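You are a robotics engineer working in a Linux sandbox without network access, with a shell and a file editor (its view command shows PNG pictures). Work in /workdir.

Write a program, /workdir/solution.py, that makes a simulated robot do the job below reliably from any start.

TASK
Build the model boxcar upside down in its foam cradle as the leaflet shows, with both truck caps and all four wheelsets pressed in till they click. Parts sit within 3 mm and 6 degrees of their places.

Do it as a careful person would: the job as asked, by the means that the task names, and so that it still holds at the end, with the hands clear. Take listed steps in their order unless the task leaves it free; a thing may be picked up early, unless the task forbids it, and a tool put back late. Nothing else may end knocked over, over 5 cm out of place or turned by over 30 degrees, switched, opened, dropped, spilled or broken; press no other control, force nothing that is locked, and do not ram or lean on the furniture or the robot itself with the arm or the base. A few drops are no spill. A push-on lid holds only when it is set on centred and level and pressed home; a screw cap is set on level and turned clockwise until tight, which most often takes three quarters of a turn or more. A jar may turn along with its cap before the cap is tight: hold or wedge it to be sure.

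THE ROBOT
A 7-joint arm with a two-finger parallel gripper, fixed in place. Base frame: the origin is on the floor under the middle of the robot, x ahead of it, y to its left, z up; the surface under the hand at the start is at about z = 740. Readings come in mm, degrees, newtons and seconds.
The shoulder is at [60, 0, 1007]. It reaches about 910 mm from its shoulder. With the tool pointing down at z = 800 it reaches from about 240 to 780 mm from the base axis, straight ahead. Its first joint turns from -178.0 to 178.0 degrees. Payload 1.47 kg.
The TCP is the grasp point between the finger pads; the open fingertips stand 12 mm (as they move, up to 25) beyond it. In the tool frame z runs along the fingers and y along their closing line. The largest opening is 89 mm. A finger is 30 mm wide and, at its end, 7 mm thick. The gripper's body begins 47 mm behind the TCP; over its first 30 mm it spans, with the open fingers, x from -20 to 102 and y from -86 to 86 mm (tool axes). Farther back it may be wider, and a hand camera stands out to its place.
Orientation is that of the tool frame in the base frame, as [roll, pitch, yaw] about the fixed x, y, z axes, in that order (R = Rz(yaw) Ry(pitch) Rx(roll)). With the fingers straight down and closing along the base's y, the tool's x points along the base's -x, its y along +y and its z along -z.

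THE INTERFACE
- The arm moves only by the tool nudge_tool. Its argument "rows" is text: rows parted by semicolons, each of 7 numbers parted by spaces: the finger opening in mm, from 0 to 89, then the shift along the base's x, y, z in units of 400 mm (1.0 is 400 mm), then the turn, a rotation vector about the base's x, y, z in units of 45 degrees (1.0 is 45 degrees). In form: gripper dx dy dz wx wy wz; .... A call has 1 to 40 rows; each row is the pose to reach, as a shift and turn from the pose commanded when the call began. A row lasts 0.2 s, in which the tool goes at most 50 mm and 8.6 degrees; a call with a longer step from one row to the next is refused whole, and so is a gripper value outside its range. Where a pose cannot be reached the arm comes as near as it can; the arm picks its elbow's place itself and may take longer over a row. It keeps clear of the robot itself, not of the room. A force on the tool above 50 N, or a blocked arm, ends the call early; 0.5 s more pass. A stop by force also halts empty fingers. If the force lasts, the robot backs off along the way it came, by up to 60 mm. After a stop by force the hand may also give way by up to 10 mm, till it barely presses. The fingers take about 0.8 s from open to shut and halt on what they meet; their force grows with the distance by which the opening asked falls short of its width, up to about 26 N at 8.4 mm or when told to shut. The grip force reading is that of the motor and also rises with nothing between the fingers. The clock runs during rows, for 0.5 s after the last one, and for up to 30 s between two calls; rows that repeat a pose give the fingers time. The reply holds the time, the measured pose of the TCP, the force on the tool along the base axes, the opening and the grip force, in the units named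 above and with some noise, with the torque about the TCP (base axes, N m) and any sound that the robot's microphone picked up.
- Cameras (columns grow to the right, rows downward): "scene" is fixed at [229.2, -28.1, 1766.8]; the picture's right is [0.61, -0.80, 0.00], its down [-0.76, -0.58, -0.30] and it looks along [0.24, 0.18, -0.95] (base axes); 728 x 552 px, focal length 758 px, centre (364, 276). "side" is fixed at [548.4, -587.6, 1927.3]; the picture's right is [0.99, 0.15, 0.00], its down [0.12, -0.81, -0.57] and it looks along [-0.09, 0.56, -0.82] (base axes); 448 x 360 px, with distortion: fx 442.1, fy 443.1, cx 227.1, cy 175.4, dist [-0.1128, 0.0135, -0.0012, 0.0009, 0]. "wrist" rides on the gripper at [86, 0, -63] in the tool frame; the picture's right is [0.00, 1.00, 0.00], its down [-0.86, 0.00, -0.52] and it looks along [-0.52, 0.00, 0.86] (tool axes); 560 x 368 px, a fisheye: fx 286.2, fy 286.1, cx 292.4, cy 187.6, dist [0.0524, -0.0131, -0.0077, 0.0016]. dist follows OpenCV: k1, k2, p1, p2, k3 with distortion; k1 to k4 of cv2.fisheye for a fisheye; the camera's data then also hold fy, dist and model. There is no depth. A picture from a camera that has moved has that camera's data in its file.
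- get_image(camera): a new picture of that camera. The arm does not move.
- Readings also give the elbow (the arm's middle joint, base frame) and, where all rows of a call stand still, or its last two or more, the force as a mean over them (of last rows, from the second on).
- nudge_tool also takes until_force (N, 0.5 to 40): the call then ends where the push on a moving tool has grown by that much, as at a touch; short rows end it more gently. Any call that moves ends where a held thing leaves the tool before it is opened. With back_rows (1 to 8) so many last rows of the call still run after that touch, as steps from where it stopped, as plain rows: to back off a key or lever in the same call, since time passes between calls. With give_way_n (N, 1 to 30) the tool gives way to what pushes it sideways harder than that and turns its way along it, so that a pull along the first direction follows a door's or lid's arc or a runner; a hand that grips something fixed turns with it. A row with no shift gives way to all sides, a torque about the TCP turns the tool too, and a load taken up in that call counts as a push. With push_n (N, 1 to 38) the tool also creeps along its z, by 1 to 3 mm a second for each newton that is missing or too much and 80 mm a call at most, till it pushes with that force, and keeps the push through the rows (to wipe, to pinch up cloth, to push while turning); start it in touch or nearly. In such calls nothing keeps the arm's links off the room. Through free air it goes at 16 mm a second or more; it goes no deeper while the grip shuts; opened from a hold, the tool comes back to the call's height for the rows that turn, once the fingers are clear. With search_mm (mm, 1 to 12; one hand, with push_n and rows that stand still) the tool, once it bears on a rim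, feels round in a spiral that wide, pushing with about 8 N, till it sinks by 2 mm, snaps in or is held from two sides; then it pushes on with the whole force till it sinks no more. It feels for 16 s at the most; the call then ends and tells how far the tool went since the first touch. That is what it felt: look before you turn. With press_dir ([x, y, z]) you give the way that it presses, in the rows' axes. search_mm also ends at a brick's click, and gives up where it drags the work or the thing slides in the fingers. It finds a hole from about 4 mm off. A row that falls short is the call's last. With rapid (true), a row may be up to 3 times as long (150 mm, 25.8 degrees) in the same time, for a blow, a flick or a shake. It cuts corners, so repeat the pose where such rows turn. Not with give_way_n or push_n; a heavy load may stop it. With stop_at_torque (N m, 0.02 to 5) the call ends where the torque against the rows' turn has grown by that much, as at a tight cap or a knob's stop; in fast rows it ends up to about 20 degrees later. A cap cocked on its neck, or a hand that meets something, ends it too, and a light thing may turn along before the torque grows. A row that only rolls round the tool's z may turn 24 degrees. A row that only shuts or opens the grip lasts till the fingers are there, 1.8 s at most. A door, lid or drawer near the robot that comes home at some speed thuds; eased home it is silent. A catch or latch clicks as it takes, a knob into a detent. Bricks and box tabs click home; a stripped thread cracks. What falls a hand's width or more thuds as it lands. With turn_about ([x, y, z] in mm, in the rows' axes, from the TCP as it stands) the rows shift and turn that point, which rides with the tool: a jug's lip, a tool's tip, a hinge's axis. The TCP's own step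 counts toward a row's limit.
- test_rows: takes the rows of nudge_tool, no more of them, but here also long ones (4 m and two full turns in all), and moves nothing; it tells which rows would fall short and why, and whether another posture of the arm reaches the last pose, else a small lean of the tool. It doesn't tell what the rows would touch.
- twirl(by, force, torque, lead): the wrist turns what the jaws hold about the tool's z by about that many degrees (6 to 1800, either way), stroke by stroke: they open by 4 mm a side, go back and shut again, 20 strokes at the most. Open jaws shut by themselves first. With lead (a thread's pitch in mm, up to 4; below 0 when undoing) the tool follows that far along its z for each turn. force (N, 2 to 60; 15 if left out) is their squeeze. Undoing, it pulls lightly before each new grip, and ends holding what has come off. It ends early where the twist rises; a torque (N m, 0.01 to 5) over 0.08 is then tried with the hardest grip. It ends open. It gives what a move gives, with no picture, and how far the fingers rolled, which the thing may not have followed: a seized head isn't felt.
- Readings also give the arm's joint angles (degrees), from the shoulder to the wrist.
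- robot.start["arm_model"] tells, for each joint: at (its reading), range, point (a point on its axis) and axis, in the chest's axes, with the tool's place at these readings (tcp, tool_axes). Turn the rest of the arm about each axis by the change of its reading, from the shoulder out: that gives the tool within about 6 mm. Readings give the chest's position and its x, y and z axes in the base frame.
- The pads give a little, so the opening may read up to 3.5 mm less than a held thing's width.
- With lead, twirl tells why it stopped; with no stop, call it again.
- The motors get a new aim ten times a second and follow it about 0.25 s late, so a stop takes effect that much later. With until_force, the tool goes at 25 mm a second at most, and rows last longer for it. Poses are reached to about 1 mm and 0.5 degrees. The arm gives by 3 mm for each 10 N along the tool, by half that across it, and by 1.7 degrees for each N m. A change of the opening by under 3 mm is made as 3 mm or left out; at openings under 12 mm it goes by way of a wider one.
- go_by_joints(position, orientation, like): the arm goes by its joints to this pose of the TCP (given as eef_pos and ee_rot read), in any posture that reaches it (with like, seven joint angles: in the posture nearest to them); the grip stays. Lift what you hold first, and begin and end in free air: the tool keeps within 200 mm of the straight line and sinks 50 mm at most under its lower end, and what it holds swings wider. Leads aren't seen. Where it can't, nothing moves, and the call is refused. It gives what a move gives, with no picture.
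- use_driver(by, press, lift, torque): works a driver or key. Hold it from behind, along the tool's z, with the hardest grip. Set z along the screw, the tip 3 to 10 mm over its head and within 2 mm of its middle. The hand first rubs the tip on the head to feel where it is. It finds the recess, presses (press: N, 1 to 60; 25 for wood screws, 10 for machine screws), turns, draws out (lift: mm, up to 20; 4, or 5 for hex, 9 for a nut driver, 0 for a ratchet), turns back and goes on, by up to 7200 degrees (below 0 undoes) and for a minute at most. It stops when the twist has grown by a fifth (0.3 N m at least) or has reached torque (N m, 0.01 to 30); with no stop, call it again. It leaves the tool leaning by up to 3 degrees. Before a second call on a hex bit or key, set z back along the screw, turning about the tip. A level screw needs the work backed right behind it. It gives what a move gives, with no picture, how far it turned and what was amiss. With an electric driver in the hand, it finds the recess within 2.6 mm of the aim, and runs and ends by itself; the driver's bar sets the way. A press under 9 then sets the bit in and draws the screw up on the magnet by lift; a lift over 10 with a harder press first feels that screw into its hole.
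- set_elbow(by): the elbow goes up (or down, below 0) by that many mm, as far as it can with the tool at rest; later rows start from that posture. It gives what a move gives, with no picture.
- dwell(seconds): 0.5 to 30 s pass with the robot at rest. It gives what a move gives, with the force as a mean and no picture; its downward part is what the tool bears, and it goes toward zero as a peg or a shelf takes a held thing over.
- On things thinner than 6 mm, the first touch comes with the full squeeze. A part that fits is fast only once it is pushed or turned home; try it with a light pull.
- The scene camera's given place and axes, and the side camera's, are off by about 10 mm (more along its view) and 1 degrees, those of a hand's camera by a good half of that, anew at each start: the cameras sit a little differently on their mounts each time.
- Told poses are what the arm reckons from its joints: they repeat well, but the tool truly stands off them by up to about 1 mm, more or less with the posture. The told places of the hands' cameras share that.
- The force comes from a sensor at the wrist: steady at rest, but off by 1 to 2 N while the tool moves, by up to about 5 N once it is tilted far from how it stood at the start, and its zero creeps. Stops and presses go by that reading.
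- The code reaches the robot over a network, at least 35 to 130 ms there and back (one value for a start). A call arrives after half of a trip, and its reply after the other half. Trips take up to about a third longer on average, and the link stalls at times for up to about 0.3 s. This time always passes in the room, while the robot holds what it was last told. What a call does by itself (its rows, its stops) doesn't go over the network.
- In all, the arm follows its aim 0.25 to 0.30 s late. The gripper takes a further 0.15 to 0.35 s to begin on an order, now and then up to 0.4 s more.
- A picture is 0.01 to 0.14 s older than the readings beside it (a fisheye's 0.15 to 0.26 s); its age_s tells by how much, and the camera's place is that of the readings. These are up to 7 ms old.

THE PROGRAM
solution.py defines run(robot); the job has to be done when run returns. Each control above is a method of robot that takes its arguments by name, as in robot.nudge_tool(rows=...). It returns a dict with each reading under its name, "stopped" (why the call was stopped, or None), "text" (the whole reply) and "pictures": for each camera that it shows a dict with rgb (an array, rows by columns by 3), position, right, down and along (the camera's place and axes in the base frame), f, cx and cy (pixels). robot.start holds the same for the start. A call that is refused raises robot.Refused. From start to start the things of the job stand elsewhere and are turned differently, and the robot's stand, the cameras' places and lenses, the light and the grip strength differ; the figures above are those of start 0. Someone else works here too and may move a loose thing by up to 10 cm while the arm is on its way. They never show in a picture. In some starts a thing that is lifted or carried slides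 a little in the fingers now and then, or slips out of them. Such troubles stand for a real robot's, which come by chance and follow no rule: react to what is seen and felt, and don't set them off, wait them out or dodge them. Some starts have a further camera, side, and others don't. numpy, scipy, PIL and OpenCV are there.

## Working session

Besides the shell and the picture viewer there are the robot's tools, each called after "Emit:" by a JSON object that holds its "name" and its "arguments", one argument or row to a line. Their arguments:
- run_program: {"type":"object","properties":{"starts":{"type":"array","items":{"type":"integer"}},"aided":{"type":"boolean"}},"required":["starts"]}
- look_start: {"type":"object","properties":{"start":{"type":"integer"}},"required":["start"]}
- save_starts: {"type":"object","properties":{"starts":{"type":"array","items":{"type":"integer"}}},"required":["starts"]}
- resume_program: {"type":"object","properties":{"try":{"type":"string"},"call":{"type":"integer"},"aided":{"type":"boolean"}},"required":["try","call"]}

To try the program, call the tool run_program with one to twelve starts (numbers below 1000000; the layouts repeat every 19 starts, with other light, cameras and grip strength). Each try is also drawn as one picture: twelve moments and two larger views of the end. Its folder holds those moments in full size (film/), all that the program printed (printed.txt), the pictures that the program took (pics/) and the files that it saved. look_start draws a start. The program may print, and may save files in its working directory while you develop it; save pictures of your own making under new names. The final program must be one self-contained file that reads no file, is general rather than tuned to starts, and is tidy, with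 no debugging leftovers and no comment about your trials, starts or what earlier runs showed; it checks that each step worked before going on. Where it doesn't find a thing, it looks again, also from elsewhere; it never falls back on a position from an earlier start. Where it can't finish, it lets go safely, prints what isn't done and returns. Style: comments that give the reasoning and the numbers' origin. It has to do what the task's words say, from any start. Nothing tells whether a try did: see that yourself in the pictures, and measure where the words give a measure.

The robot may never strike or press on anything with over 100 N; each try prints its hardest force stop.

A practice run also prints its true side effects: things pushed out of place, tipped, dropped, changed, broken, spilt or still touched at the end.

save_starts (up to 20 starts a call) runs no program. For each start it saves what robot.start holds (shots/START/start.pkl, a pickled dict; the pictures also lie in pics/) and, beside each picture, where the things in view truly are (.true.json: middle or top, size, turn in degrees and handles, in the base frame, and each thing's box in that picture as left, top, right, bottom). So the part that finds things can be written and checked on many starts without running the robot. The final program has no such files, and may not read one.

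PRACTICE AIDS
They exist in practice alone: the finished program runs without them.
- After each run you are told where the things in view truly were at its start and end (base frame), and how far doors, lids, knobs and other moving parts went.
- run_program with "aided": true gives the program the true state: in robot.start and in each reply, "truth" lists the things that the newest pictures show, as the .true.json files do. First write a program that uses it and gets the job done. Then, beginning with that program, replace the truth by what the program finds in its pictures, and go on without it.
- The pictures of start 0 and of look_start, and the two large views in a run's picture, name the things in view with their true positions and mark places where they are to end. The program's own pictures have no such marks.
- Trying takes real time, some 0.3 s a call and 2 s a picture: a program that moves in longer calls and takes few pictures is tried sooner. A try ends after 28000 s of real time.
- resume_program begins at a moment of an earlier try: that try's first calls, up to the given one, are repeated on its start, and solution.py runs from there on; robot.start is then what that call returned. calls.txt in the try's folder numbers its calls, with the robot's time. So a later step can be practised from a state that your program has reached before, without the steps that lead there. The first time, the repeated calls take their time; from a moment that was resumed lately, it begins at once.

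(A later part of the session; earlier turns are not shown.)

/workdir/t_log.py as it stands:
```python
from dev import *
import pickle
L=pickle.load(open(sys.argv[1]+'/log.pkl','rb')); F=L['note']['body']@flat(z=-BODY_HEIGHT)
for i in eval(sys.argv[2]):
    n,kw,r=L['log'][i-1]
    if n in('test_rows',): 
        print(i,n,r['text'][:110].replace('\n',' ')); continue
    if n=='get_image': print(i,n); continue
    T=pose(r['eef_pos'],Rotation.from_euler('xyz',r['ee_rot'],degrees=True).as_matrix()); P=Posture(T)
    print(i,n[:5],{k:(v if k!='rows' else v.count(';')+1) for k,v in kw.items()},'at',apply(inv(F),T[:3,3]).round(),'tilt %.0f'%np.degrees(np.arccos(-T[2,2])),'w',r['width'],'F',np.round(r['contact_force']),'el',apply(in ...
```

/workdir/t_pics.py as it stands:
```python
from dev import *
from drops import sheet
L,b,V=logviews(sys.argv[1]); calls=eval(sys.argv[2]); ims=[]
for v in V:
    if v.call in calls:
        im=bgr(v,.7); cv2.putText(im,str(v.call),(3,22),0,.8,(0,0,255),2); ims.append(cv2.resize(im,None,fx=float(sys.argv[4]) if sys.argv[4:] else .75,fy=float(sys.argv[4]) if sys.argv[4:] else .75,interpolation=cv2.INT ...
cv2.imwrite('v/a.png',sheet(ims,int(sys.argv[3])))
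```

```bash
cd /workdir; sed 's/  */ /g' runs/048_start374/dev.txt | awk '$1>=95 && $1<=420' | grep -v " off \[" | cut -c1-170 | head -120
```

```text
97 measure slack [ 0.09 -0.49 -0. -0.03] body 0.98 truck [] hand [ 0.69 -0.29 0.16 -0.35 0.11 -0.05] 0.82
98 sunk underframe 0.42
104 check underframe slack [ 0.33 -0.4 0.11 -0.05] body 0.97 truck [] [-0.18 0.26 -0.2 0.2 -0.07 0.07] 0.89
108 approach coupler w12 turn 180 tilt 0 slide 0 skew 0 moved [-0.16 0.75 0.32 -0. -0. 0.24] agree 0.95 True
111 down False -0.46
112 shut 11.9 12
117 measure slack [ 0.16 0.16 -0.08 -0.09] body 0.97 truck [] hand [-0.35 -0.47 1.33 -0.04 0.05 0.38] 0.92
120 measure slack [ 0.35 -0.01 -0.04 -0.04] body 0.97 truck [] hand [-0.33 -0.44 1.31 -0.06 0.07 0.39] 0.92
123 measure slack [ 0.37 -0.19 -0.13 -0.04] body 0.98 truck [] hand [-0.36 -0.43 1.36 -0.06 0.13 0.38] 0.92
124 sunk coupler at the left end 0.79
130 check coupler at the left end slack [ 0.14 -0.05 -0.2 -0.09] body 0.97 truck [] [ 0.1 -0.16 0.31 0.3 -0.03 -0.16] 0.94
135 approach coupler w54.5 turn 90 tilt 0 slide 12 skew 0 moved [ 0.43 -0.19 -0.04 0. 0. 0.41] agree 0.93 True
138 down True -1.47
140 shut 54.4 54.5
144 set down [ -8.19 -127.77 22.58] lean 0 -> 0 True 1.1 54.4
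151 approach coupler w12 turn 180 tilt 0 slide 0 skew 0 moved [-2.52 0.4 0.16 -0. -0. 0.23] agree 0.96 True
154 down False -0.2
155 shut 11.9 12
161 measure slack [ 0.38 0.24 0.02 -0.04] body 0.07 truck [] hand [ 2.43 -0.36 -11.76 -0.01 -1.18 0.04] 0.64
164 measure slack [ 0.19 1.24 0.03 -0.1 ] body 0.19 truck [] hand [ 2.56 -1.11 -11.63 -0.04 -1.23 0.95] 0.64
167 measure slack [ 0.25 0.03 0.05 -0.06] body 0.08 truck [] hand [ 2.43 -1.2 -11.44 -0.13 -2.07 0.95] 0.67
170 measure slack [ 0.1 -0.12 0.05 -0.04] body 0.07 truck [] hand [ 1.89 -1.66 -9.88 -0.18 0.17 1.42] 0.63
172 sunk coupler at the right end 17.36
175 measure slack [-0.05 -0.23 0.01 -0.02] body 0.05 truck [] hand [-1.72 -1.8 -2. -0.11 0.86 1.87] 0.48
178 measure slack [-0.29 0.59 -0.04 0.04] body 0.50 truck [] hand [ 3.22 -0.97 -2.65 -0.04 1.34 0.1 ] 0.42
181 measure slack [-0.26 0.43 0.06 -0.12] body 0.17 truck [] hand [ 0.17 -0.59 0.44 -0.04 -0.67 -0.54] 0.37
184 measure slack [-0.44 0.46 0.02 -0.14] body 0.18 truck [] hand [ 4.47 -1.44 -3.73 0.01 -0.56 1.04] 0.46
186 sunk coupler at the right end 13.19
189 measure slack [-0.22 -0.16 -0. -0.05] body 0.06 truck [] hand [-0.99 -2.31 -3.72 -0.16 -1.99 2.9 ] 0.76
192 measure slack [-0.67 -0.6 0. 0.03] body 0.07 truck [] hand [ 3.92 -0.71 -2.68 -0.03 -0.61 -0.13] 0.41
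195 measure slack [-0.29 -0.12 -0. -0.02] body 0.07 truck [] hand [-1.09 -2.4 -2.91 -0.05 -0.9 3.09] 0.75
198 measure slack [-0.25 0.64 -0.14 0.06] body 0.52 truck [] hand [ 5.62 0.3 -8.52 -0.04 0.79 -1.27] 0.39
200 sunk coupler at the right end 5.78
206 check coupler at the right end slack [-0.41 1.77 0.07 -0.17] body 0.29 truck [] [-0.91 -0.42 1.29 0.85 -1.57 3.03] 0.63
210 approach truck frame w48 turn 0 tilt 0 slide 0 skew 0 moved [-0.71 0.18 0.19 0. -0. -0.21] agree 0.92 True
213 down False -0.45
214 shut 47.9 48
221 measure slack [0.58 0.44 0.07 0.02] body 0.15 truck [] hand [-1.15 0.28 0.85 0.32 -0.2 -0.21] 0.9
224 measure slack [-0.33 0.1 0.08 -0.34] body 0.21 truck [] hand [-1.15 0.29 0.84 0.35 -0.19 -0.23] 0.92
227 measure slack [ 0.2 0.41 0.04 -0.13] body 0.86 truck [] hand [-1.18 0.31 0.83 0.5 -0.17 -0.23] 0.89
228 sunk truck frame at the left end 0.21
234 check truck frame at the left end slack [-0.03 0.4 0.02 -0.11] body 0.93 truck [] [ 0.63 -0.26 0.73 0.22 -0.65 -0.07] 0.84
238 approach truck frame w4 turn 0 tilt 0 slide 0 skew 0 moved [-0.29 -0.15 0.51 -0. -0. 0.01] agree 0.89 True
241 down False 0.43
242 shut 4.0 4
246 set down [349.06 41.92 31.75] lean 0 -> 0 True 1.3 4.0
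252 approach truck frame w48 turn 0 tilt 0 slide 0 skew 0 moved [-0.36 0.05 0.59 0. 0. 0.17] agree 0.89 True
255 down False -0.05
256 shut 47.9 48
262 measure slack [ 0.97 -0.57 0.05 -0.09] body 0.92 truck [] hand [ 0.23 0.16 -0.1 -0.1 -0.45 0.01] 0.89
265 measure slack [ 1.79 -0.64 0.16 -0.09] body 0.96 truck [] hand [ 0.24 0.14 -0.06 -0.15 -0.37 0.04] 0.87
266 sunk truck frame at the right end 0.51
272 check truck frame at the right end slack [ 1.26 -0.48 -0. -0.08] body 0.90 truck [] [ 0.32 -0.13 -1.06 -4.55 -0.37 -0.17] 0.85
272 give up truck frame at the right end
282 examine truck frame [80. 0. 79.] -> [80. -0. 78.] askew 5 [0.35, -0.66] 0.84
285 approach truck frame pinch w48 tilt 0 incline -5 cost 6 rel 0
288 down False 0.12
289 shut 47.9 48.000000000000114
294 set down [ 93.97 -119.01 29.27] lean 0 -> 0 False 0.1 47.9
307 examine truck frame [ 90. -119. 8.] -> [ 90. -119. 9.] flat 0 [0.62, 0.6] 0.9
311 approach truck frame w48 turn 0 tilt 0 slide 0 skew 0 moved [-0.56 -0.14 -0.77 -0. -0. -0.03] agree 0.92 True
314 down False 0.04
315 shut 47.9 48
320 measure slack [ 0.78 -0.8 -0.05 -0.15] body 0.93 truck [] hand [-1.07 0.26 0.74 0.39 -0.18 -0.05] 0.87
323 measure slack [ 1.54 -0.89 0.11 -0.12] body 0.94 truck [] hand [-0.99 0.23 0.84 0.35 -0.13 -0.06] 0.88
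324 sunk truck frame at the right end 0.17
330 check truck frame at the right end slack [ 0.81 -0.69 0.07 -0.14] body 0.91 truck [] [ 0.18 -0.2 -0.74 -4.31 -0.23 0.46] 0.87
330 give up truck frame at the right end
340 examine truck frame [80. 0. 79.] -> [79. -0. 78.] askew 5 [0.34, -0.66] 0.84
343 approach truck frame pinch w48 tilt 0 incline 5 cost 6 rel 0
346 down False 0.38
347 shut 47.9 48.00000000000006
351 set down [ 93.98 -118.97 25.25] lean 0 -> 0 True 0.5 47.9
363 examine truck frame [ 90. -119. 8.] -> [ 90. -119. 9.] flat 0 [0.61, 0.61] 0.89
367 approach truck frame w48 turn 180 tilt 0 slide 0 skew 0 moved [ 0.64 0.05 -0.63 0. -0. 179.99] agree 0.87 True
370 down False 0.44
371 shut 47.9 48
376 measure slack [ 0.85 -1.05 0.1 -0.1 ] body 0.93 truck [] hand [ 1.28 -0.18 -0.76 0.05 0.25 0.06] 0.86
379 measure slack [ 1.22 -1.05 0.06 -0.09] body 0.94 truck [] hand [ 1.35 -0.23 -0.78 -0.08 -0.03 -0.01] 0.88
382 measure slack [ 1.45 -1.05 -0.04 -0.1 ] body 0.94 truck [] hand [ 1.39 -0.24 -0.84 -0.11 0.03 0. ] 0.87
383 sunk truck frame at the right end -0.04
389 check truck frame at the right end slack [ 1.1 -0.75 -0.05 -0.13] body 0.90 truck [] [-0.1 -0.34 -1.06 -4.23 -0.49 0.34] 0.84
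389 give up truck frame at the right end
399 examine truck frame [80. 0. 79.] -> [79. -0. 78.] askew 5 [0.29, -0.66] 0.8
408 examine truck frame [79. -0. 78.] -> [79. -1. 79.] askew 5 [0.33, -0.63] 0.82
411 approach truck frame pinch w48 tilt 0 incline -5 cost 6 rel 0
414 down False 0.63
415 shut 47.9 48.000000000000114
419 set down [ 93.98 -118.98 25.21] lean 0 -> 0 True 1.7 47.9
```

```bash
cd /workdir; python t_pics.py runs/048_start374 "[135,151,161,164,167,170,175,178,189,198,206,221,224,227,272]" 5 0.7; python t_log.py runs/048_start374 "range(151,162)" | cut -c1-200
```

```text
151 get_image
152 nudge {'rows': 3} at [-23. -98.  71.] tilt 0 w 23.8 F [-0. -0.  0.] el [  24. -429.  556.] J [48, 3, 5, 142, 0, 34, 141]  
153 nudge {'rows': 3} at [ -21. -100.   52.] tilt 0 w 23.8 F [-0. -0.  0.] el [  23. -416.  553.] J [47, 6, 5, 143, -1, 31, 141]  
154 nudge {'rows': 18, 'until_force': 2.0} at [-21. -99.  26.] tilt 0 w 23.8 F [-0. -0.  0.] el [  18. -393.  546.] J [52, 10, 1, 143, 0, 26, 140]  
155 nudge {'rows': 3} at [-21. -99.  26.] tilt 0 w 11.9 F [-0. -0.  0.] el [  19. -394.  546.] J [52, 10, 1, 143, 0, 26, 140]  
156 nudge {'rows': 5} at [-22. -99.  56.] tilt 0 w 11.9 F [-1. -0.  0.] el [  22. -418.  554.] J [51, 5, 1, 143, 0, 32, 140]  
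157 test_rows every row is in reach
158 nudge {'rows': 36} at [130. -84. 124.] tilt 0 w 11.9 F [-0.  0.  0.] el [  44. -446.  560.] J [38, 0, -6, 135, 0, 45, -103]  
159 nudge {'rows': 5} at [132.  -1. 124.] tilt 0 w 11.9 F [-1. -4.  1.] el [  45. -375.  538.] J [43, 14, -10, 117, 3, 49, -104]  
160 nudge {'rows': 2} at [131.  -1. 124.] tilt 0 w 11.9 F [-1. -4.  1.] el [  45. -375.  538.] J [43, 14, -10, 117, 3, 49, -104]  
161 get_image
```

View /workdir/v/a.png

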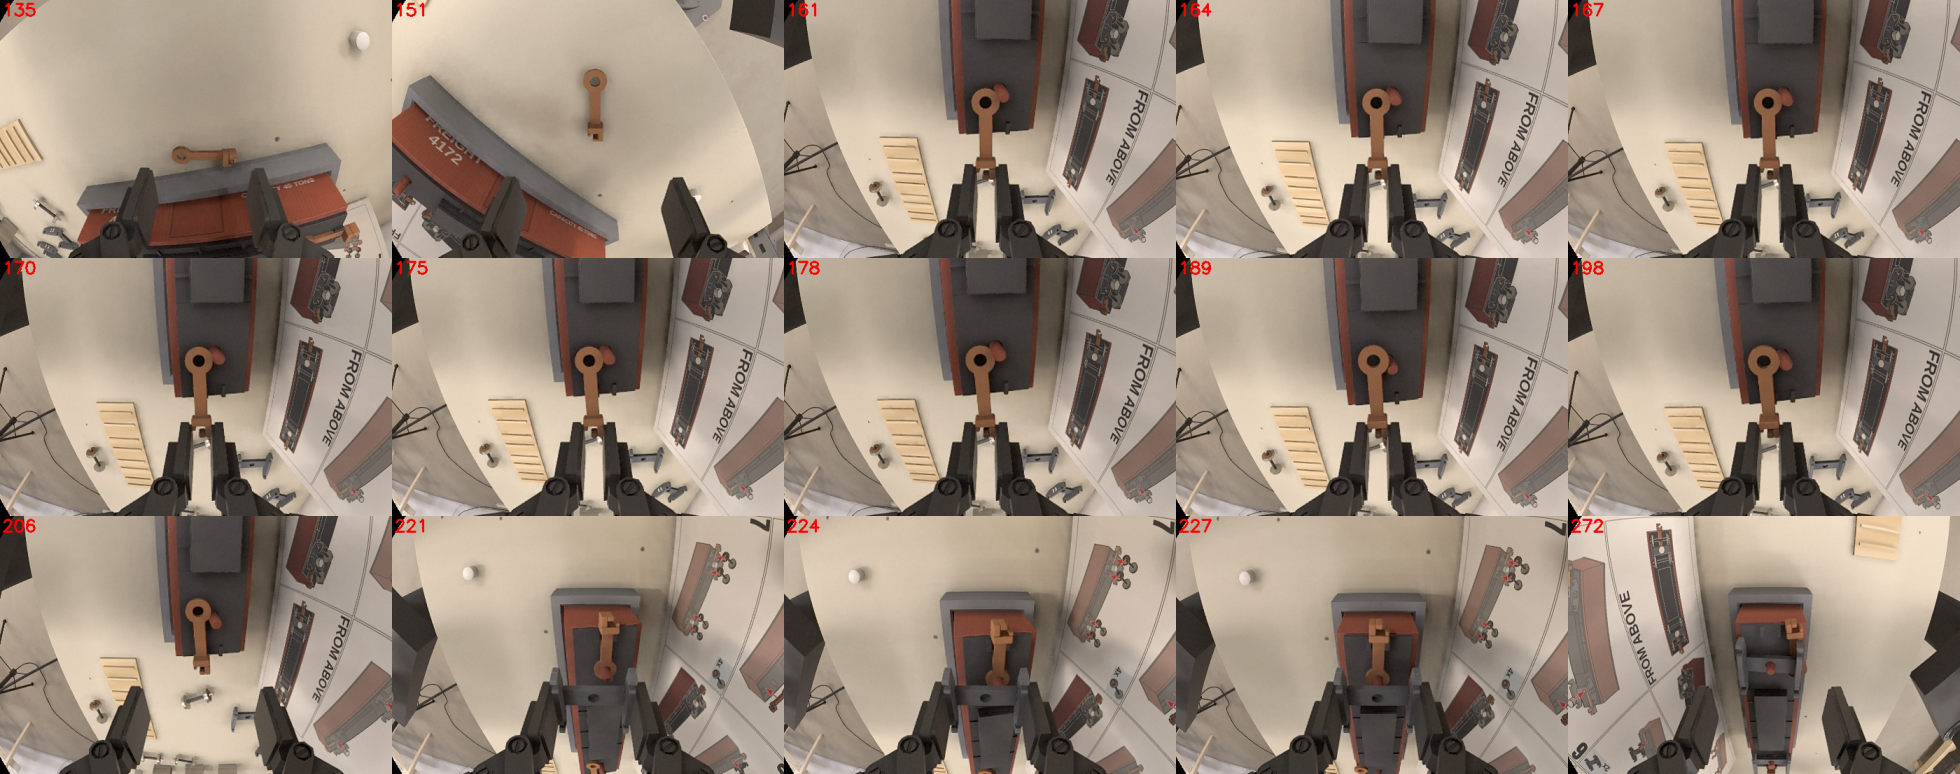

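```bash
cd /workdir && ls src && wc -l src/*.py && cat mk.sh && cat t_log.py && cat t_pics.py
```

```text
a_geom.py
b_shape.py
c_parts.py
d_fit.py
e_room.py
f_arm.py
g_pilot.py
h_find.py
i_grasp.py
i_stray.py
j_survey.py
k_build.py
l_main.py
x1.py
x2.py
x3.py
xbase.py
y0.py
y1.py
y10.py
y11.py
y12.py
y13.py
y2.py
y3.py
y4.py
y5.py
y6.py
y7.py
y8.py
y9.py
y_state.py
z_log.py
   106 src/a_geom.py
   152 src/b_shape.py
   142 src/c_parts.py
   241 src/d_fit.py
   124 src/e_room.py
   121 src/f_arm.py
   234 src/g_pilot.py
   286 src/h_find.py
   249 src/i_grasp.py
   218 src/i_stray.py
   109 src/j_survey.py
   534 src/k_build.py
    29 src/l_main.py
    28 src/x1.py
    38 src/x2.py
    41 src/x3.py
    31 src/xbase.py
     1 src/y0.py
    28 src/y1.py
    13 src/y10.py
    46 src/y11.py
     8 src/y12.py
     1 src/y13.py
    26 src/y2.py
    45 src/y3.py
    20 src/y4.py
    13 src/y5.py
     9 src/y6.py
    56 src/y7.py
    30 src/y8.py
    14 src/y9.py
    10 src/y_state.py
    28 src/z_log.py
  3031 total
#!/bin/bash
# usage: mk.sh main...   builds solution.py from the modules
cd /workdir
cat src/[a-l]_*.py $(for m in "$@"; do echo src/$m.py; done) > solution.py && python -m py_compile solution.py && wc -l solution.py
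from dev import *
import pickle
L=pickle.load(open(sys.argv[1]+'/log.pkl','rb')); F=L['note']['body']@flat(z=-BODY_HEIGHT)
for i in eval(sys.argv[2]):
    n,kw,r=L['log'][i-1]
    if n in('test_rows',): 
        print(i,n,r['text'][:110].replace('\n',' ')); continue
    if n=='get_image': print(i,n); continue
    T=pose(r['eef_pos'],Rotation.from_euler('xyz',r['ee_rot'],degrees=True).as_matrix()); P=Posture(T)
    print(i,n[:5],{k:(v if k!='rows' else v.count(';')+1) for k,v in kw.items()},'at',apply(inv(F),T[:3,3]).round(),'tilt %.0f'%np.degrees(np.arccos(-T[2,2])),'w',r['width'],'F',np.round(r['contact_force']),'el',apply(inv(F),np.array(r['elbow'])).round(),'J',np.round(r['joint angles']).astype(int).tolist(),(r['stopped'] or '')[:90],r.get('heard') or '')
from dev import *
from drops import sheet
L,b,V=logviews(sys.argv[1]); calls=eval(sys.argv[2]); ims=[]
for v in V:
    if v.call in calls:
        im=bgr(v,.7); cv2.putText(im,str(v.call),(3,22),0,.8,(0,0,255),2); ims.append(cv2.resize(im,None,fx=float(sys.argv[4]) if sys.argv[4:] else .75,fy=float(sys.argv[4]) if sys.argv[4:] else .75,interpolation=cv2.INTER_AREA))
cv2.imwrite('v/a.png',sheet(ims,int(sys.argv[3])))
```

```bash
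cd /workdir && sed -n 1,420p src/k_build.py
```

```text
# ---------------------------------------------------------------- picking up and setting down

TOUCH = 2.0  # N; open fingers fold from about 3 N on their tips


class Picker:
    """Gets a part of the wanted kind into the hand, square and upright."""

    def __init__(self, pilot):
        self.pilot, self.arm, self.bench = pilot, pilot.arm, pilot.bench
        self.grasp, self.opening = None, None
        self.last_seen = self.bench.frame[:3, 3]
        self.missing = False  # whether a part has left the hand and is yet to be found
        self.in_vain = 0      # how many searches have found nothing
        self.upset = set()    # the kinds of which a part may have been turned over
        self.puzzling = set()  # the kinds of which a part did not stand up to a close look

    def next_part(self, kind, goal):
        """The loose part of this kind that is to be taken next, and its grasps, for a hand bound for that goal."""
        def precedence(option):
            """One that lies askew may be in the way. Else it is the one that is surest and easiest."""
            thing, grasps = option
            return not thing.askew, (grasps[0][0] if grasps else 250) + 2000 * max(0, 0.5 - thing.score)

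        for _ in range(5):
            if self.missing or not self.bench.loose(kind):
                self.in_vain += not search(self.pilot, kind, self.last_seen, kind in self.upset)
                self.missing = False
                if not self.bench.loose(kind) or self.in_vain > 2:
                    break
            thing, grasps = min(((thing, ranked_grasps(thing, self.bench, Posture(goal).wind))
                                 for thing in self.bench.loose(kind)), key=precedence)
            self.last_seen = thing.middle()
            # From above, a part that is upside down looks much like one that isn't.
            if thing.sure or thing.sure is None and (kind not in self.upset or len(kind.rolls) > 1):
                return thing, grasps
            self.bench.forget(thing)
            self.missing = not examine(self.pilot, kind, thing.middle(), thing.T) and thing.askew
        raise Trouble(f"no loose {kind.name} was found")

    def take(self, thing, grasps):
        """One step towards holding the part. Tells whether it is now held so that it can be fitted."""
        if not self.hover(thing, grasps):
            self.drag(thing)
        elif self.confirm(thing) and self.close_on(thing):
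            if self.grasp.fits:
                return True
            self.set_down()
        return False

    def hover(self, thing, grasps):
        for _, self.grasp, self.opening in grasps:
            hover = self.grasp.tool(thing.T) @ flat(z=-HOVER)
            # Wide open, the fingers hide less.
            wide = not thing.askew and self.pilot.gap(Posture(hover), 89, self.bench.blocks()) > 10
            if self.pilot.travel(hover, 89 if wide else self.opening):
                return True
        return False

    def confirm(self, thing):
        """Has a close look at an upright part. Tells whether it still lies where it was last seen."""
        if thing.askew:
            dbg('approach', thing.kind.name, self.grasp)
            return True
        view, before = self.arm.look(), thing.T
        notice(view, self.bench)
        T, agreement = settle(view, thing.kind, thing.T, self.bench.level)
        dbg('approach', thing.kind.name, self.grasp, 'moved', untwist(inv(before) @ T), 'agree', round(agreement, 2), thing in self.bench.things)
        if agreement < 0.55 or thing not in self.bench.things:
            self.bench.forget(thing)
            if thing.kind in self.puzzling and not thing.sure:
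                self.doubt(thing)
                self.bench.things.append(thing)
            self.puzzling.add(thing.kind)
            return False
        # Of the headings that look alike, it keeps the one that the hand has been turned for.
        turn = yaw_of(T) - yaw_of(before)
        least_turn = wrap(turn, thing.kind.period) if thing.kind.period else 0
        thing.T = T @ flat(yaw=least_turn - turn)
        return norm((T - before)[:3, 3]) < 8 and abs(least_turn) < 12

    def drag(self, thing):
        """Pulls a part that the jaws can't get round a little towards open ground."""
        arm, pilot = self.arm, self.pilot
        if not thing.askew and any(map(pilot.travel, itertools.islice(pilot.viewpoints(thing.middle(), 170), 4))):
            arm.jaws(89)
            if not self.confirm(thing):
                return
        for tool, shift in itertools.islice(drags(thing, self.bench), 6):
            if pilot.travel(shifted(tool, 12 * UP), 0):
                if arm.feel(-18 * UP, TOUCH):
                    # By the give of arm and pads, 2 mm further down it bears with about 4 N.
                    arm.go(shifted(arm.aim, -2 * UP))
                    arm.go(shifted(arm.aim, shift), 5, rest=0, until_force=15)
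                dbg('drag', thing.kind.name, shift, arm.stopped, (arm.tool - tool)[:3, 3])
                self.moved(thing, shifted(thing.T, (arm.tool - tool)[:3, 3] * [0.7, 0.7, 0]))
                self.bench.balks.append(tool)  # if the part stays there, it will come to be held in another way
                arm.rise(30, 8)
                return
        dbg('no way', thing.kind.name)
        self.bench.forget(thing)  # it may have been seen wrongly, so it is looked for afresh

    def close_on(self, thing):
        """Goes down round the part, shuts the jaws and lifts. Tells whether the part came along."""
        arm, grasp = self.arm, self.grasp
        if room_for(grasp.tool(thing.T), self.opening, self.bench.blocks(without=[thing])) < -0.5:
            return False
        # The tips must not be lower than planned at any opening on the way to the grip.
        longest = max(tip_length(width) for width in np.linspace(grasp.width, self.opening, 5))
        goal = grasp.tool(thing.T) @ flat(z=tip_length(grasp.width) - longest)
        way = goal[:3, 2]
        arm.jaws(self.opening)
        if not arm.go(goal @ flat(z=-26), 10):
            return False
        # For a thin part the table is felt for, as the arm may be a millimetre off in height.
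        touched = arm.feel(way * (30 if grasp.thin else 26), TOUCH, 1.5)
        short, gone = (goal - arm.tool)[:3, 3] @ way, False
        dbg('down', touched, round(short, 2))
        if short < 2.5:
            if touched:
                arm.go(arm.aim @ flat(z=tip_length(self.opening) - longest - 0.7))
            arm.jaws(0)
            dbg('shut', arm.width, grasp.width)
            if grasp.width - 3.5 < arm.width < grasp.span + 2.5:
                self.pilot.held, self.pilot.in_hand = thing, grasp.in_hand
                arm.rise(30, 8)
                return self.holds()
            gone = arm.width < 1.5 and not thing.askew  # someone may have moved it since the last look
            arm.jaws(self.opening)
        arm.go(goal @ flat(z=-HOVER), 10)
        self.bench.balks.append(goal)
        self.doubt(thing)
        if gone:
            self.lose(thing, thing.middle())
        return False

    def doubt(self, thing):
        """The part was not as it seemed, and is to be examined before it is taken again."""
        self.upset.add(thing.kind)
        thing.sure = False

    def moved(self, thing, T):
        """Notes where a part has been put. One that was askew may have tipped any way."""
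        thing.T = T
        self.last_seen = thing.middle()
        if thing.askew:
            self.doubt(thing)

    def holds(self):
        """Whether the part is still between the fingers. If it isn't, it has to be looked for."""
        pilot = self.pilot
        if pilot.held and self.arm.width < max(1.5, self.grasp.width - 4):
            dbg('LOST', pilot.held.kind.name, apply(inv(self.bench.frame), self.arm.tool[:3, 3]))
            print('LOST', pilot.held.kind.name, len(self.arm.robot.log))
            self.lose(pilot.held, self.arm.tool[:3, 3])
            pilot.held = None
        return pilot.held is not None

    def lose(self, thing, place):
        self.doubt(thing)
        self.bench.forget(thing)
        self.last_seen, self.missing = place, True

    def spots(self):
        """Free spots well within reach for the held part, the nearest first: (tool, the part as it will lie)."""
        bench, grasp, thing = self.bench, self.grasp, self.pilot.held
        obstacles, aim = bench.blocks(without=[thing]), self.arm.aim
        points = bench.cells[::2, ::2].reshape(-1, 3)
        points = points[bench.over_table(points, 60) & (abs(norm((points - SHOULDER)[:, :2]) - 500) < 150)]
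        points = points[np.argsort(norm(points - aim[:3, 3]))]
        for spare, (release, lying) in itertools.product((30, 15), grasp.releases()):
            upright = lean_of(thing.kind.righted(lying)) < 10
            heading = swing_and_heading(aim)[1] - swing_and_heading(release)[1]
            # A part that will have to be turned further gets another heading each time.
            turns = sorted(range(-180, 180, 30), key=abs) if upright else RANDOM.permutation(range(0, 360, 30))
            tried = []
            for point, turn in itertools.product(points, turns):
                if len(tried) == 3:
                    break
                if any(norm(point - other) < 60 for other in tried):
                    continue
                place = flat(*point, heading + turn)
                tool, there = place @ release, Thing(thing.kind, place @ lying)
                # Turning a part over takes room for the leaning hand.
                if (clearance(there.blocks(), obstacles[1:], 99) > spare * (1 if upright else 2)
                        and abs(Posture(tool).wind) < 140 and room_for(tool, grasp.span + 12, obstacles) > 1):
                    there.T, there.askew = thing.kind.righted(there.T), not upright
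                    grasps = [] if there.askew else ranked_grasps(there, bench, dearest=12, without=[thing])
                    if there.askew or any(cost < 12 for cost, _, _ in grasps):
                        tried.append(point)
                        yield tool, there

    def set_down(self):
        """Puts the held part on the table, where there is room for a square and upright grasp."""
        arm, pilot, thing = self.arm, self.pilot, self.pilot.held
        for tool, there in itertools.islice(self.spots(), 18):
            if pilot.travel(shifted(tool, 10 * UP)):
                arm.feel(-(10 if thing.askew else 16) * UP, TOUCH)
                dbg('set down', apply(inv(self.bench.frame), tool[:3, 3]), 'lean', round(180 - lean_of(tool)), '->', round(lean_of(there.T)), bool(arm.stopped), round((arm.tool - tool)[2, 3], 1), arm.width)
                if not self.holds():
                    return
                self.let_go()
                return self.moved(thing, there.T)
            if not self.holds():
                return
        # There is no way to any such spot, so it goes down right here, to be taken some other way.
        arm.feel((self.bench.level - arm.tool[2, 3]) * UP, TOUCH, 3)
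        dbg('put back', thing.kind.name)
        self.bench.balks.append(arm.tool)
        self.let_go()
        self.lose(thing, arm.tool[:3, 3])

    def let_go(self):
        self.pilot.held = None
        self.arm.jaws(self.grasp.span + 12)
        self.arm.go(self.arm.aim @ flat(z=-HOVER), 10)


# ---------------------------------------------------------------- building

class Seat:
    """A part's place: on the body, or in the truck of another seat.

    The lead is how far over its place the part first meets the post, the pins or the slots.
    The side is the end of the body over which the hand's camera stands while the part goes in.
    """

    def __init__(self, kind, local, lead, side, truck=None):
        self.kind, self.local, self.lead, self.side, self.truck = kind, local, lead, side, truck
        self.thing, self.clicked, self.refused = None, False, False

    def pose(self, bench):
        return (self.truck.thing.T if self.truck else bench.body) @ self.local

    def settle(self, seen, bench):
        """Notes how the part was seen to sit. Its hole leaves it half a millimetre of play at most."""
        off = (inv(self.pose(bench)) @ seen)[:3, 3]
        turn = wrap(yaw_of(seen) - yaw_of(self.pose(bench)), self.kind.period or 360)
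        self.thing.T = self.pose(bench) @ flat(*off[:2] * 0.5 / max(0.5, norm(off[:2])), 0, turn)

    def takes(self, T, bench):
        """Whether a part at T lies in this seat. Heights are seen only to about 2 mm; a truck may have swivelled."""
        off = (T - self.pose(bench))[:3, 3]
        turn = 0 if self.kind in (CAP, TRUCK) else wrap(yaw_of(T) - yaw_of(self.pose(bench)), self.kind.period)
        return norm(off * [1, 1, 0.7]) < 2.5 and lean_of(T) < 4 and abs(turn) < 6

    def fill(self, bench):
        self.thing = Thing(self.kind, self.pose(bench), fitted=True)
        bench.things.append(self.thing)

    def swivel(self, bench):
        return wrap(yaw_of(self.thing.T) - yaw_of(bench.body), 180)

    def __str__(self):
        end = "" if self.kind.count == 1 else " at the " + ("left" if self.side < 0 else "right") + " end"
        return self.kind.name + end


def leaflet_steps():
    """The seats in the leaflet's order."""
    def on_posts(kind, z):
        return [Seat(kind, flat(side * POST, 0, z, 90 - 90 * side), POST_HEIGHT - z, side) for side in SIDES]

    trucks = on_posts(TRUCK, PLATE + RING)
    return [Seat(WEIGHT, flat(), 6, -1), Seat(UNDERFRAME, flat(), POST_HEIGHT, -1),
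            *on_posts(COUPLER, PLATE), *trucks, *on_posts(CAP, PLATE + RING + BOLSTER),
            *(Seat(WHEELSET, flat(end * SLOT, 0, AXLE), 6.5, truck.side, truck) for truck in trucks for end in SIDES)]


# How far a part may rest over its place when it is let go. A cap goes its last 1.2 mm only as it
# clicks. With a wheelset, the fingertips meet the side frames 1.7 mm before the pins are down.
SHORTFALL = {CAP: 1.2, WHEELSET: 1.7}


class Builder:
    def __init__(self, pilot):
        self.pilot, self.arm, self.bench = pilot, pilot.arm, pilot.bench
        self.picker, self.seats = Picker(pilot), leaflet_steps()

    def build(self):
        for seat in self.seats:
            self.fit_part(seat)
            snap(self.pilot)
        for seat in self.seats:
            if seat.kind is TRUCK:
                self.square(seat, 2)

    def fit_part(self, seat):
        """Works on one seat till its part is seen in it, and has clicked if it is one that does."""
        picker, bench, jostled = self.picker, self.bench, True
        for _ in range(25):
            thing, grasps = picker.next_part(seat.kind, self.over(seat.pose(bench), seat.side, 25))
            # Any work on a truck may swivel it, and a wheelset in the hand hides too much of it.
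            if seat.truck and jostled and not thing.askew:
                self.square(seat.truck, 4)
                jostled = False
            if seat.takes(thing.T, bench) and not seat.refused:
                dbg('adopt', seat)
                bench.forget(thing)  # it has fallen right into its place
                seat.fill(bench)
                seat.settle(thing.T, bench)
                self.arm.heard.clear()
            elif picker.take(thing, grasps):
                seat.refused, jostled = False, True
                self.put_in(seat)
                if seat.thing and not self.check(seat) and seat.kind not in SHORTFALL:
                    self.give_up(seat)
            # A part that has to click is felt for even where the picture leaves it in doubt.
            if seat.thing and (seat.kind not in SHORTFALL or any(self.click_home(seat) for _ in range(2))):
                return
            if seat.thing:
                seat.refused = True
                self.give_up(seat)
        raise Trouble(f"the {seat} would not go home")

    def give_up(self, seat):
        """The part is not home after all. It has to be found and taken again."""
        dbg('give up', seat)
        self.picker.lose(seat.thing, seat.thing.middle())
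        thing, seat.thing = seat.thing, None
        self.picker.missing = not examine(self.pilot, seat.kind, thing.middle(), thing.T)

    def unfinished(self):
        return [str(seat) for seat in self.seats if not seat.thing or (seat.kind in SHORTFALL and not seat.clicked)]

    # ---- measuring

    def fit_scene(self, view, side, extra, without=None):
        """Fits the model so far and any further sightings to a picture, each thing hiding the others.

        Tells whether the truck at this end was seen clearly.
        """
        bench, holding = self.bench, any(sighting.held for sighting in extra)
        view.slack = Guess(np.eye(4), [0.7, 0.7, 0.15, 0.05, 0.05, 0.15])
        body = Sighting(view, BODY, Guess(bench.body, [1e-3] * 6))
        parts = {seat: Sighting(view, seat.kind.shape, Guess(seat.thing.T, [0.3, 0.3, 0.05, 0.05, 0.05, 0.3]))
                 for seat in self.seats if seat.thing and seat.kind is not WEIGHT and seat is not without}
        everything = [body, *parts.values(), *extra]
        for sighting in everything:
            sighting.screens = [other for other in everything if other is not sighting]
        firm = [body] + [parts[seat] for seat in parts if seat.kind in (UNDERFRAME, COUPLER)]
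        register(firm)
        # A truck swivels freely on its post, and takes its wheelsets along.
        if without and without.kind is TRUCK:
            extra[0].swivel(90)
        trucks = [seat for seat in parts if seat.kind is TRUCK and seat.side == side]
        for truck in trucks:
            T = flat(*truck.pose(bench)[:3, 3], yaw_of(truck.thing.T))
            parts[truck].guess = Guess(T, [0.1, 0.1, 0.05, 0.05, 0.05, 3])
            parts[truck].swivel(20 if holding else 90)
            for seat in parts:
                if seat.truck is truck:
                    parts[seat].guess = Guess(parts[truck].guess.T @ seat.local, [0.5, 0.5, 0.5, 1, 0.05, 2])
        others = [sighting for sighting in everything if sighting not in firm]
        if others:
            fit(others, [sighting.guess for sighting in others], (4, 3))
        fit(everything, [view.slack] + [sighting.guess for sighting in everything], (2, 1.5, 1.5))
        for truck in trucks:
            if parts[truck].agreement() > (0.62 if holding else 0.5):
                self.swivelled(truck, parts[truck].guess.T)
        NOTE.setdefault('fits', []).append((len(self.arm.robot.log), view.slack.T, [(s.guess.T, t.kind.name) for t, s in parts.items()], extra[0].guess.T if extra else None, extra and [k.name for k in KINDS if k.shape is extra[0].shape][0], extra and extra[0].held))
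        self.dev = 'slack %s body %.2f truck %s' % (untwist(view.slack.T)[[0, 1, 2, 5]], body.agreement(), [(round(wrap(yaw_of(t.thing.T) - yaw_of(bench.body), 180), 1), round(parts[t].agreement(), 2)) for t in trucks])
        return any(parts[truck].agreement() > 0.6 for truck in trucks)

    def measure(self, seat, otherwise):
        """Fits the held part and the model in one picture: the tool's pose as the model sees it."""
        view = self.arm.look()
        held = fit_in_hand(view, seat.kind, self.picker.grasp.in_hand, otherwise)
        self.fit_scene(view, seat.side, [held])
        dbg('measure', self.dev, 'hand', untwist(inv(self.picker.grasp.in_hand) @ held.guess.T), round(held.agreement(), 2))
        self.pilot.in_hand = held.guess.T
        return view.tool @ view.slack.T

    # ---- putting a part in

    def tool_at(self, seat):
        """The tool's pose that has the held part in its seat, with the camera beyond the body's end."""
        T, in_hand = seat.pose(self.bench), self.pilot.in_hand
        heading = yaw_of(self.bench.body) + 90 - 90 * seat.side
        if seat.kind is CAP:
            return flat(*T[:3, 3], heading - yaw_of(inv(in_hand))) @ inv(in_hand)
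        tools = [T @ flat(yaw=yaw) @ inv(in_hand) for yaw in range(0, 360, seat.kind.period)]
        return min(tools, key=lambda tool: abs(wrap(yaw_of(tool) - heading)))

    def line_up(self, seat, otherwise):
        """Brings the part to 3 mm over where it may first touch. Returns the way from there into the seat."""
        arm, lags = self.arm, []
        for attempt in range(4):
            arm.follow([arm.aim] * 2)
            if not self.picker.holds():
                return None
            seen = self.measure(seat, otherwise)
            if seat.truck and abs(seat.truck.swivel(self.bench)) > 15:
                return None  # the truck has to be turned back first
            # In the arm's own reckoning; it settles a few tenths of a millimetre off its aim.
            home = arm.tool @ inv(seen) @ self.tool_at(seat)
            lags.append(untwist(inv(arm.aim) @ arm.tool))
            goal = shifted(home, (seat.lead + 3) * UP) @ twist(-np.mean(lags, axis=0))
            off = untwist(inv(arm.tool) @ home)
            dbg('off', off)
            reach = max(seat.kind.high[0], 20)
            if attempt and np.hypot(off[0], abs(off[1]) + reach * np.radians(abs(off[5]))) < 0.6:
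                break
            # Steps of under half a millimetre are not followed, so each correction comes from above.
            arm.follow(stride(arm.aim, shifted(goal, 3 * UP), 30) + [shifted(goal, k * UP) for k in (3, 1.5, 0)])
        return home

    def put_in(self, seat):
        """Carries the held part to its seat and lowers it in. One that won't go in is put back on the table."""
        arm, pilot, picker = self.arm, self.pilot, self.picker
        arm.heard.clear()
        # It comes in high, as the part may have slid down in the jaws by all of the grip's depth.
        arrived = pilot.travel(shifted(self.tool_at(seat), (seat.lead + 15) * UP))
        for attempt in range(4 if arrived else 0):
            home = self.line_up(seat, attempt % 2 == 1)
            if home is None:
                break
            # A coupler that lands on the post would soon swing in the jaws. A cap is let go just short of
            # its catch: one that meets it with a jolt latches there, too high, and leaves the truck loose.
            force, beyond = {COUPLER: (TOUCH, 3), CAP: (TOUCH, -2.2)}.get(seat.kind, (4, 3))
```

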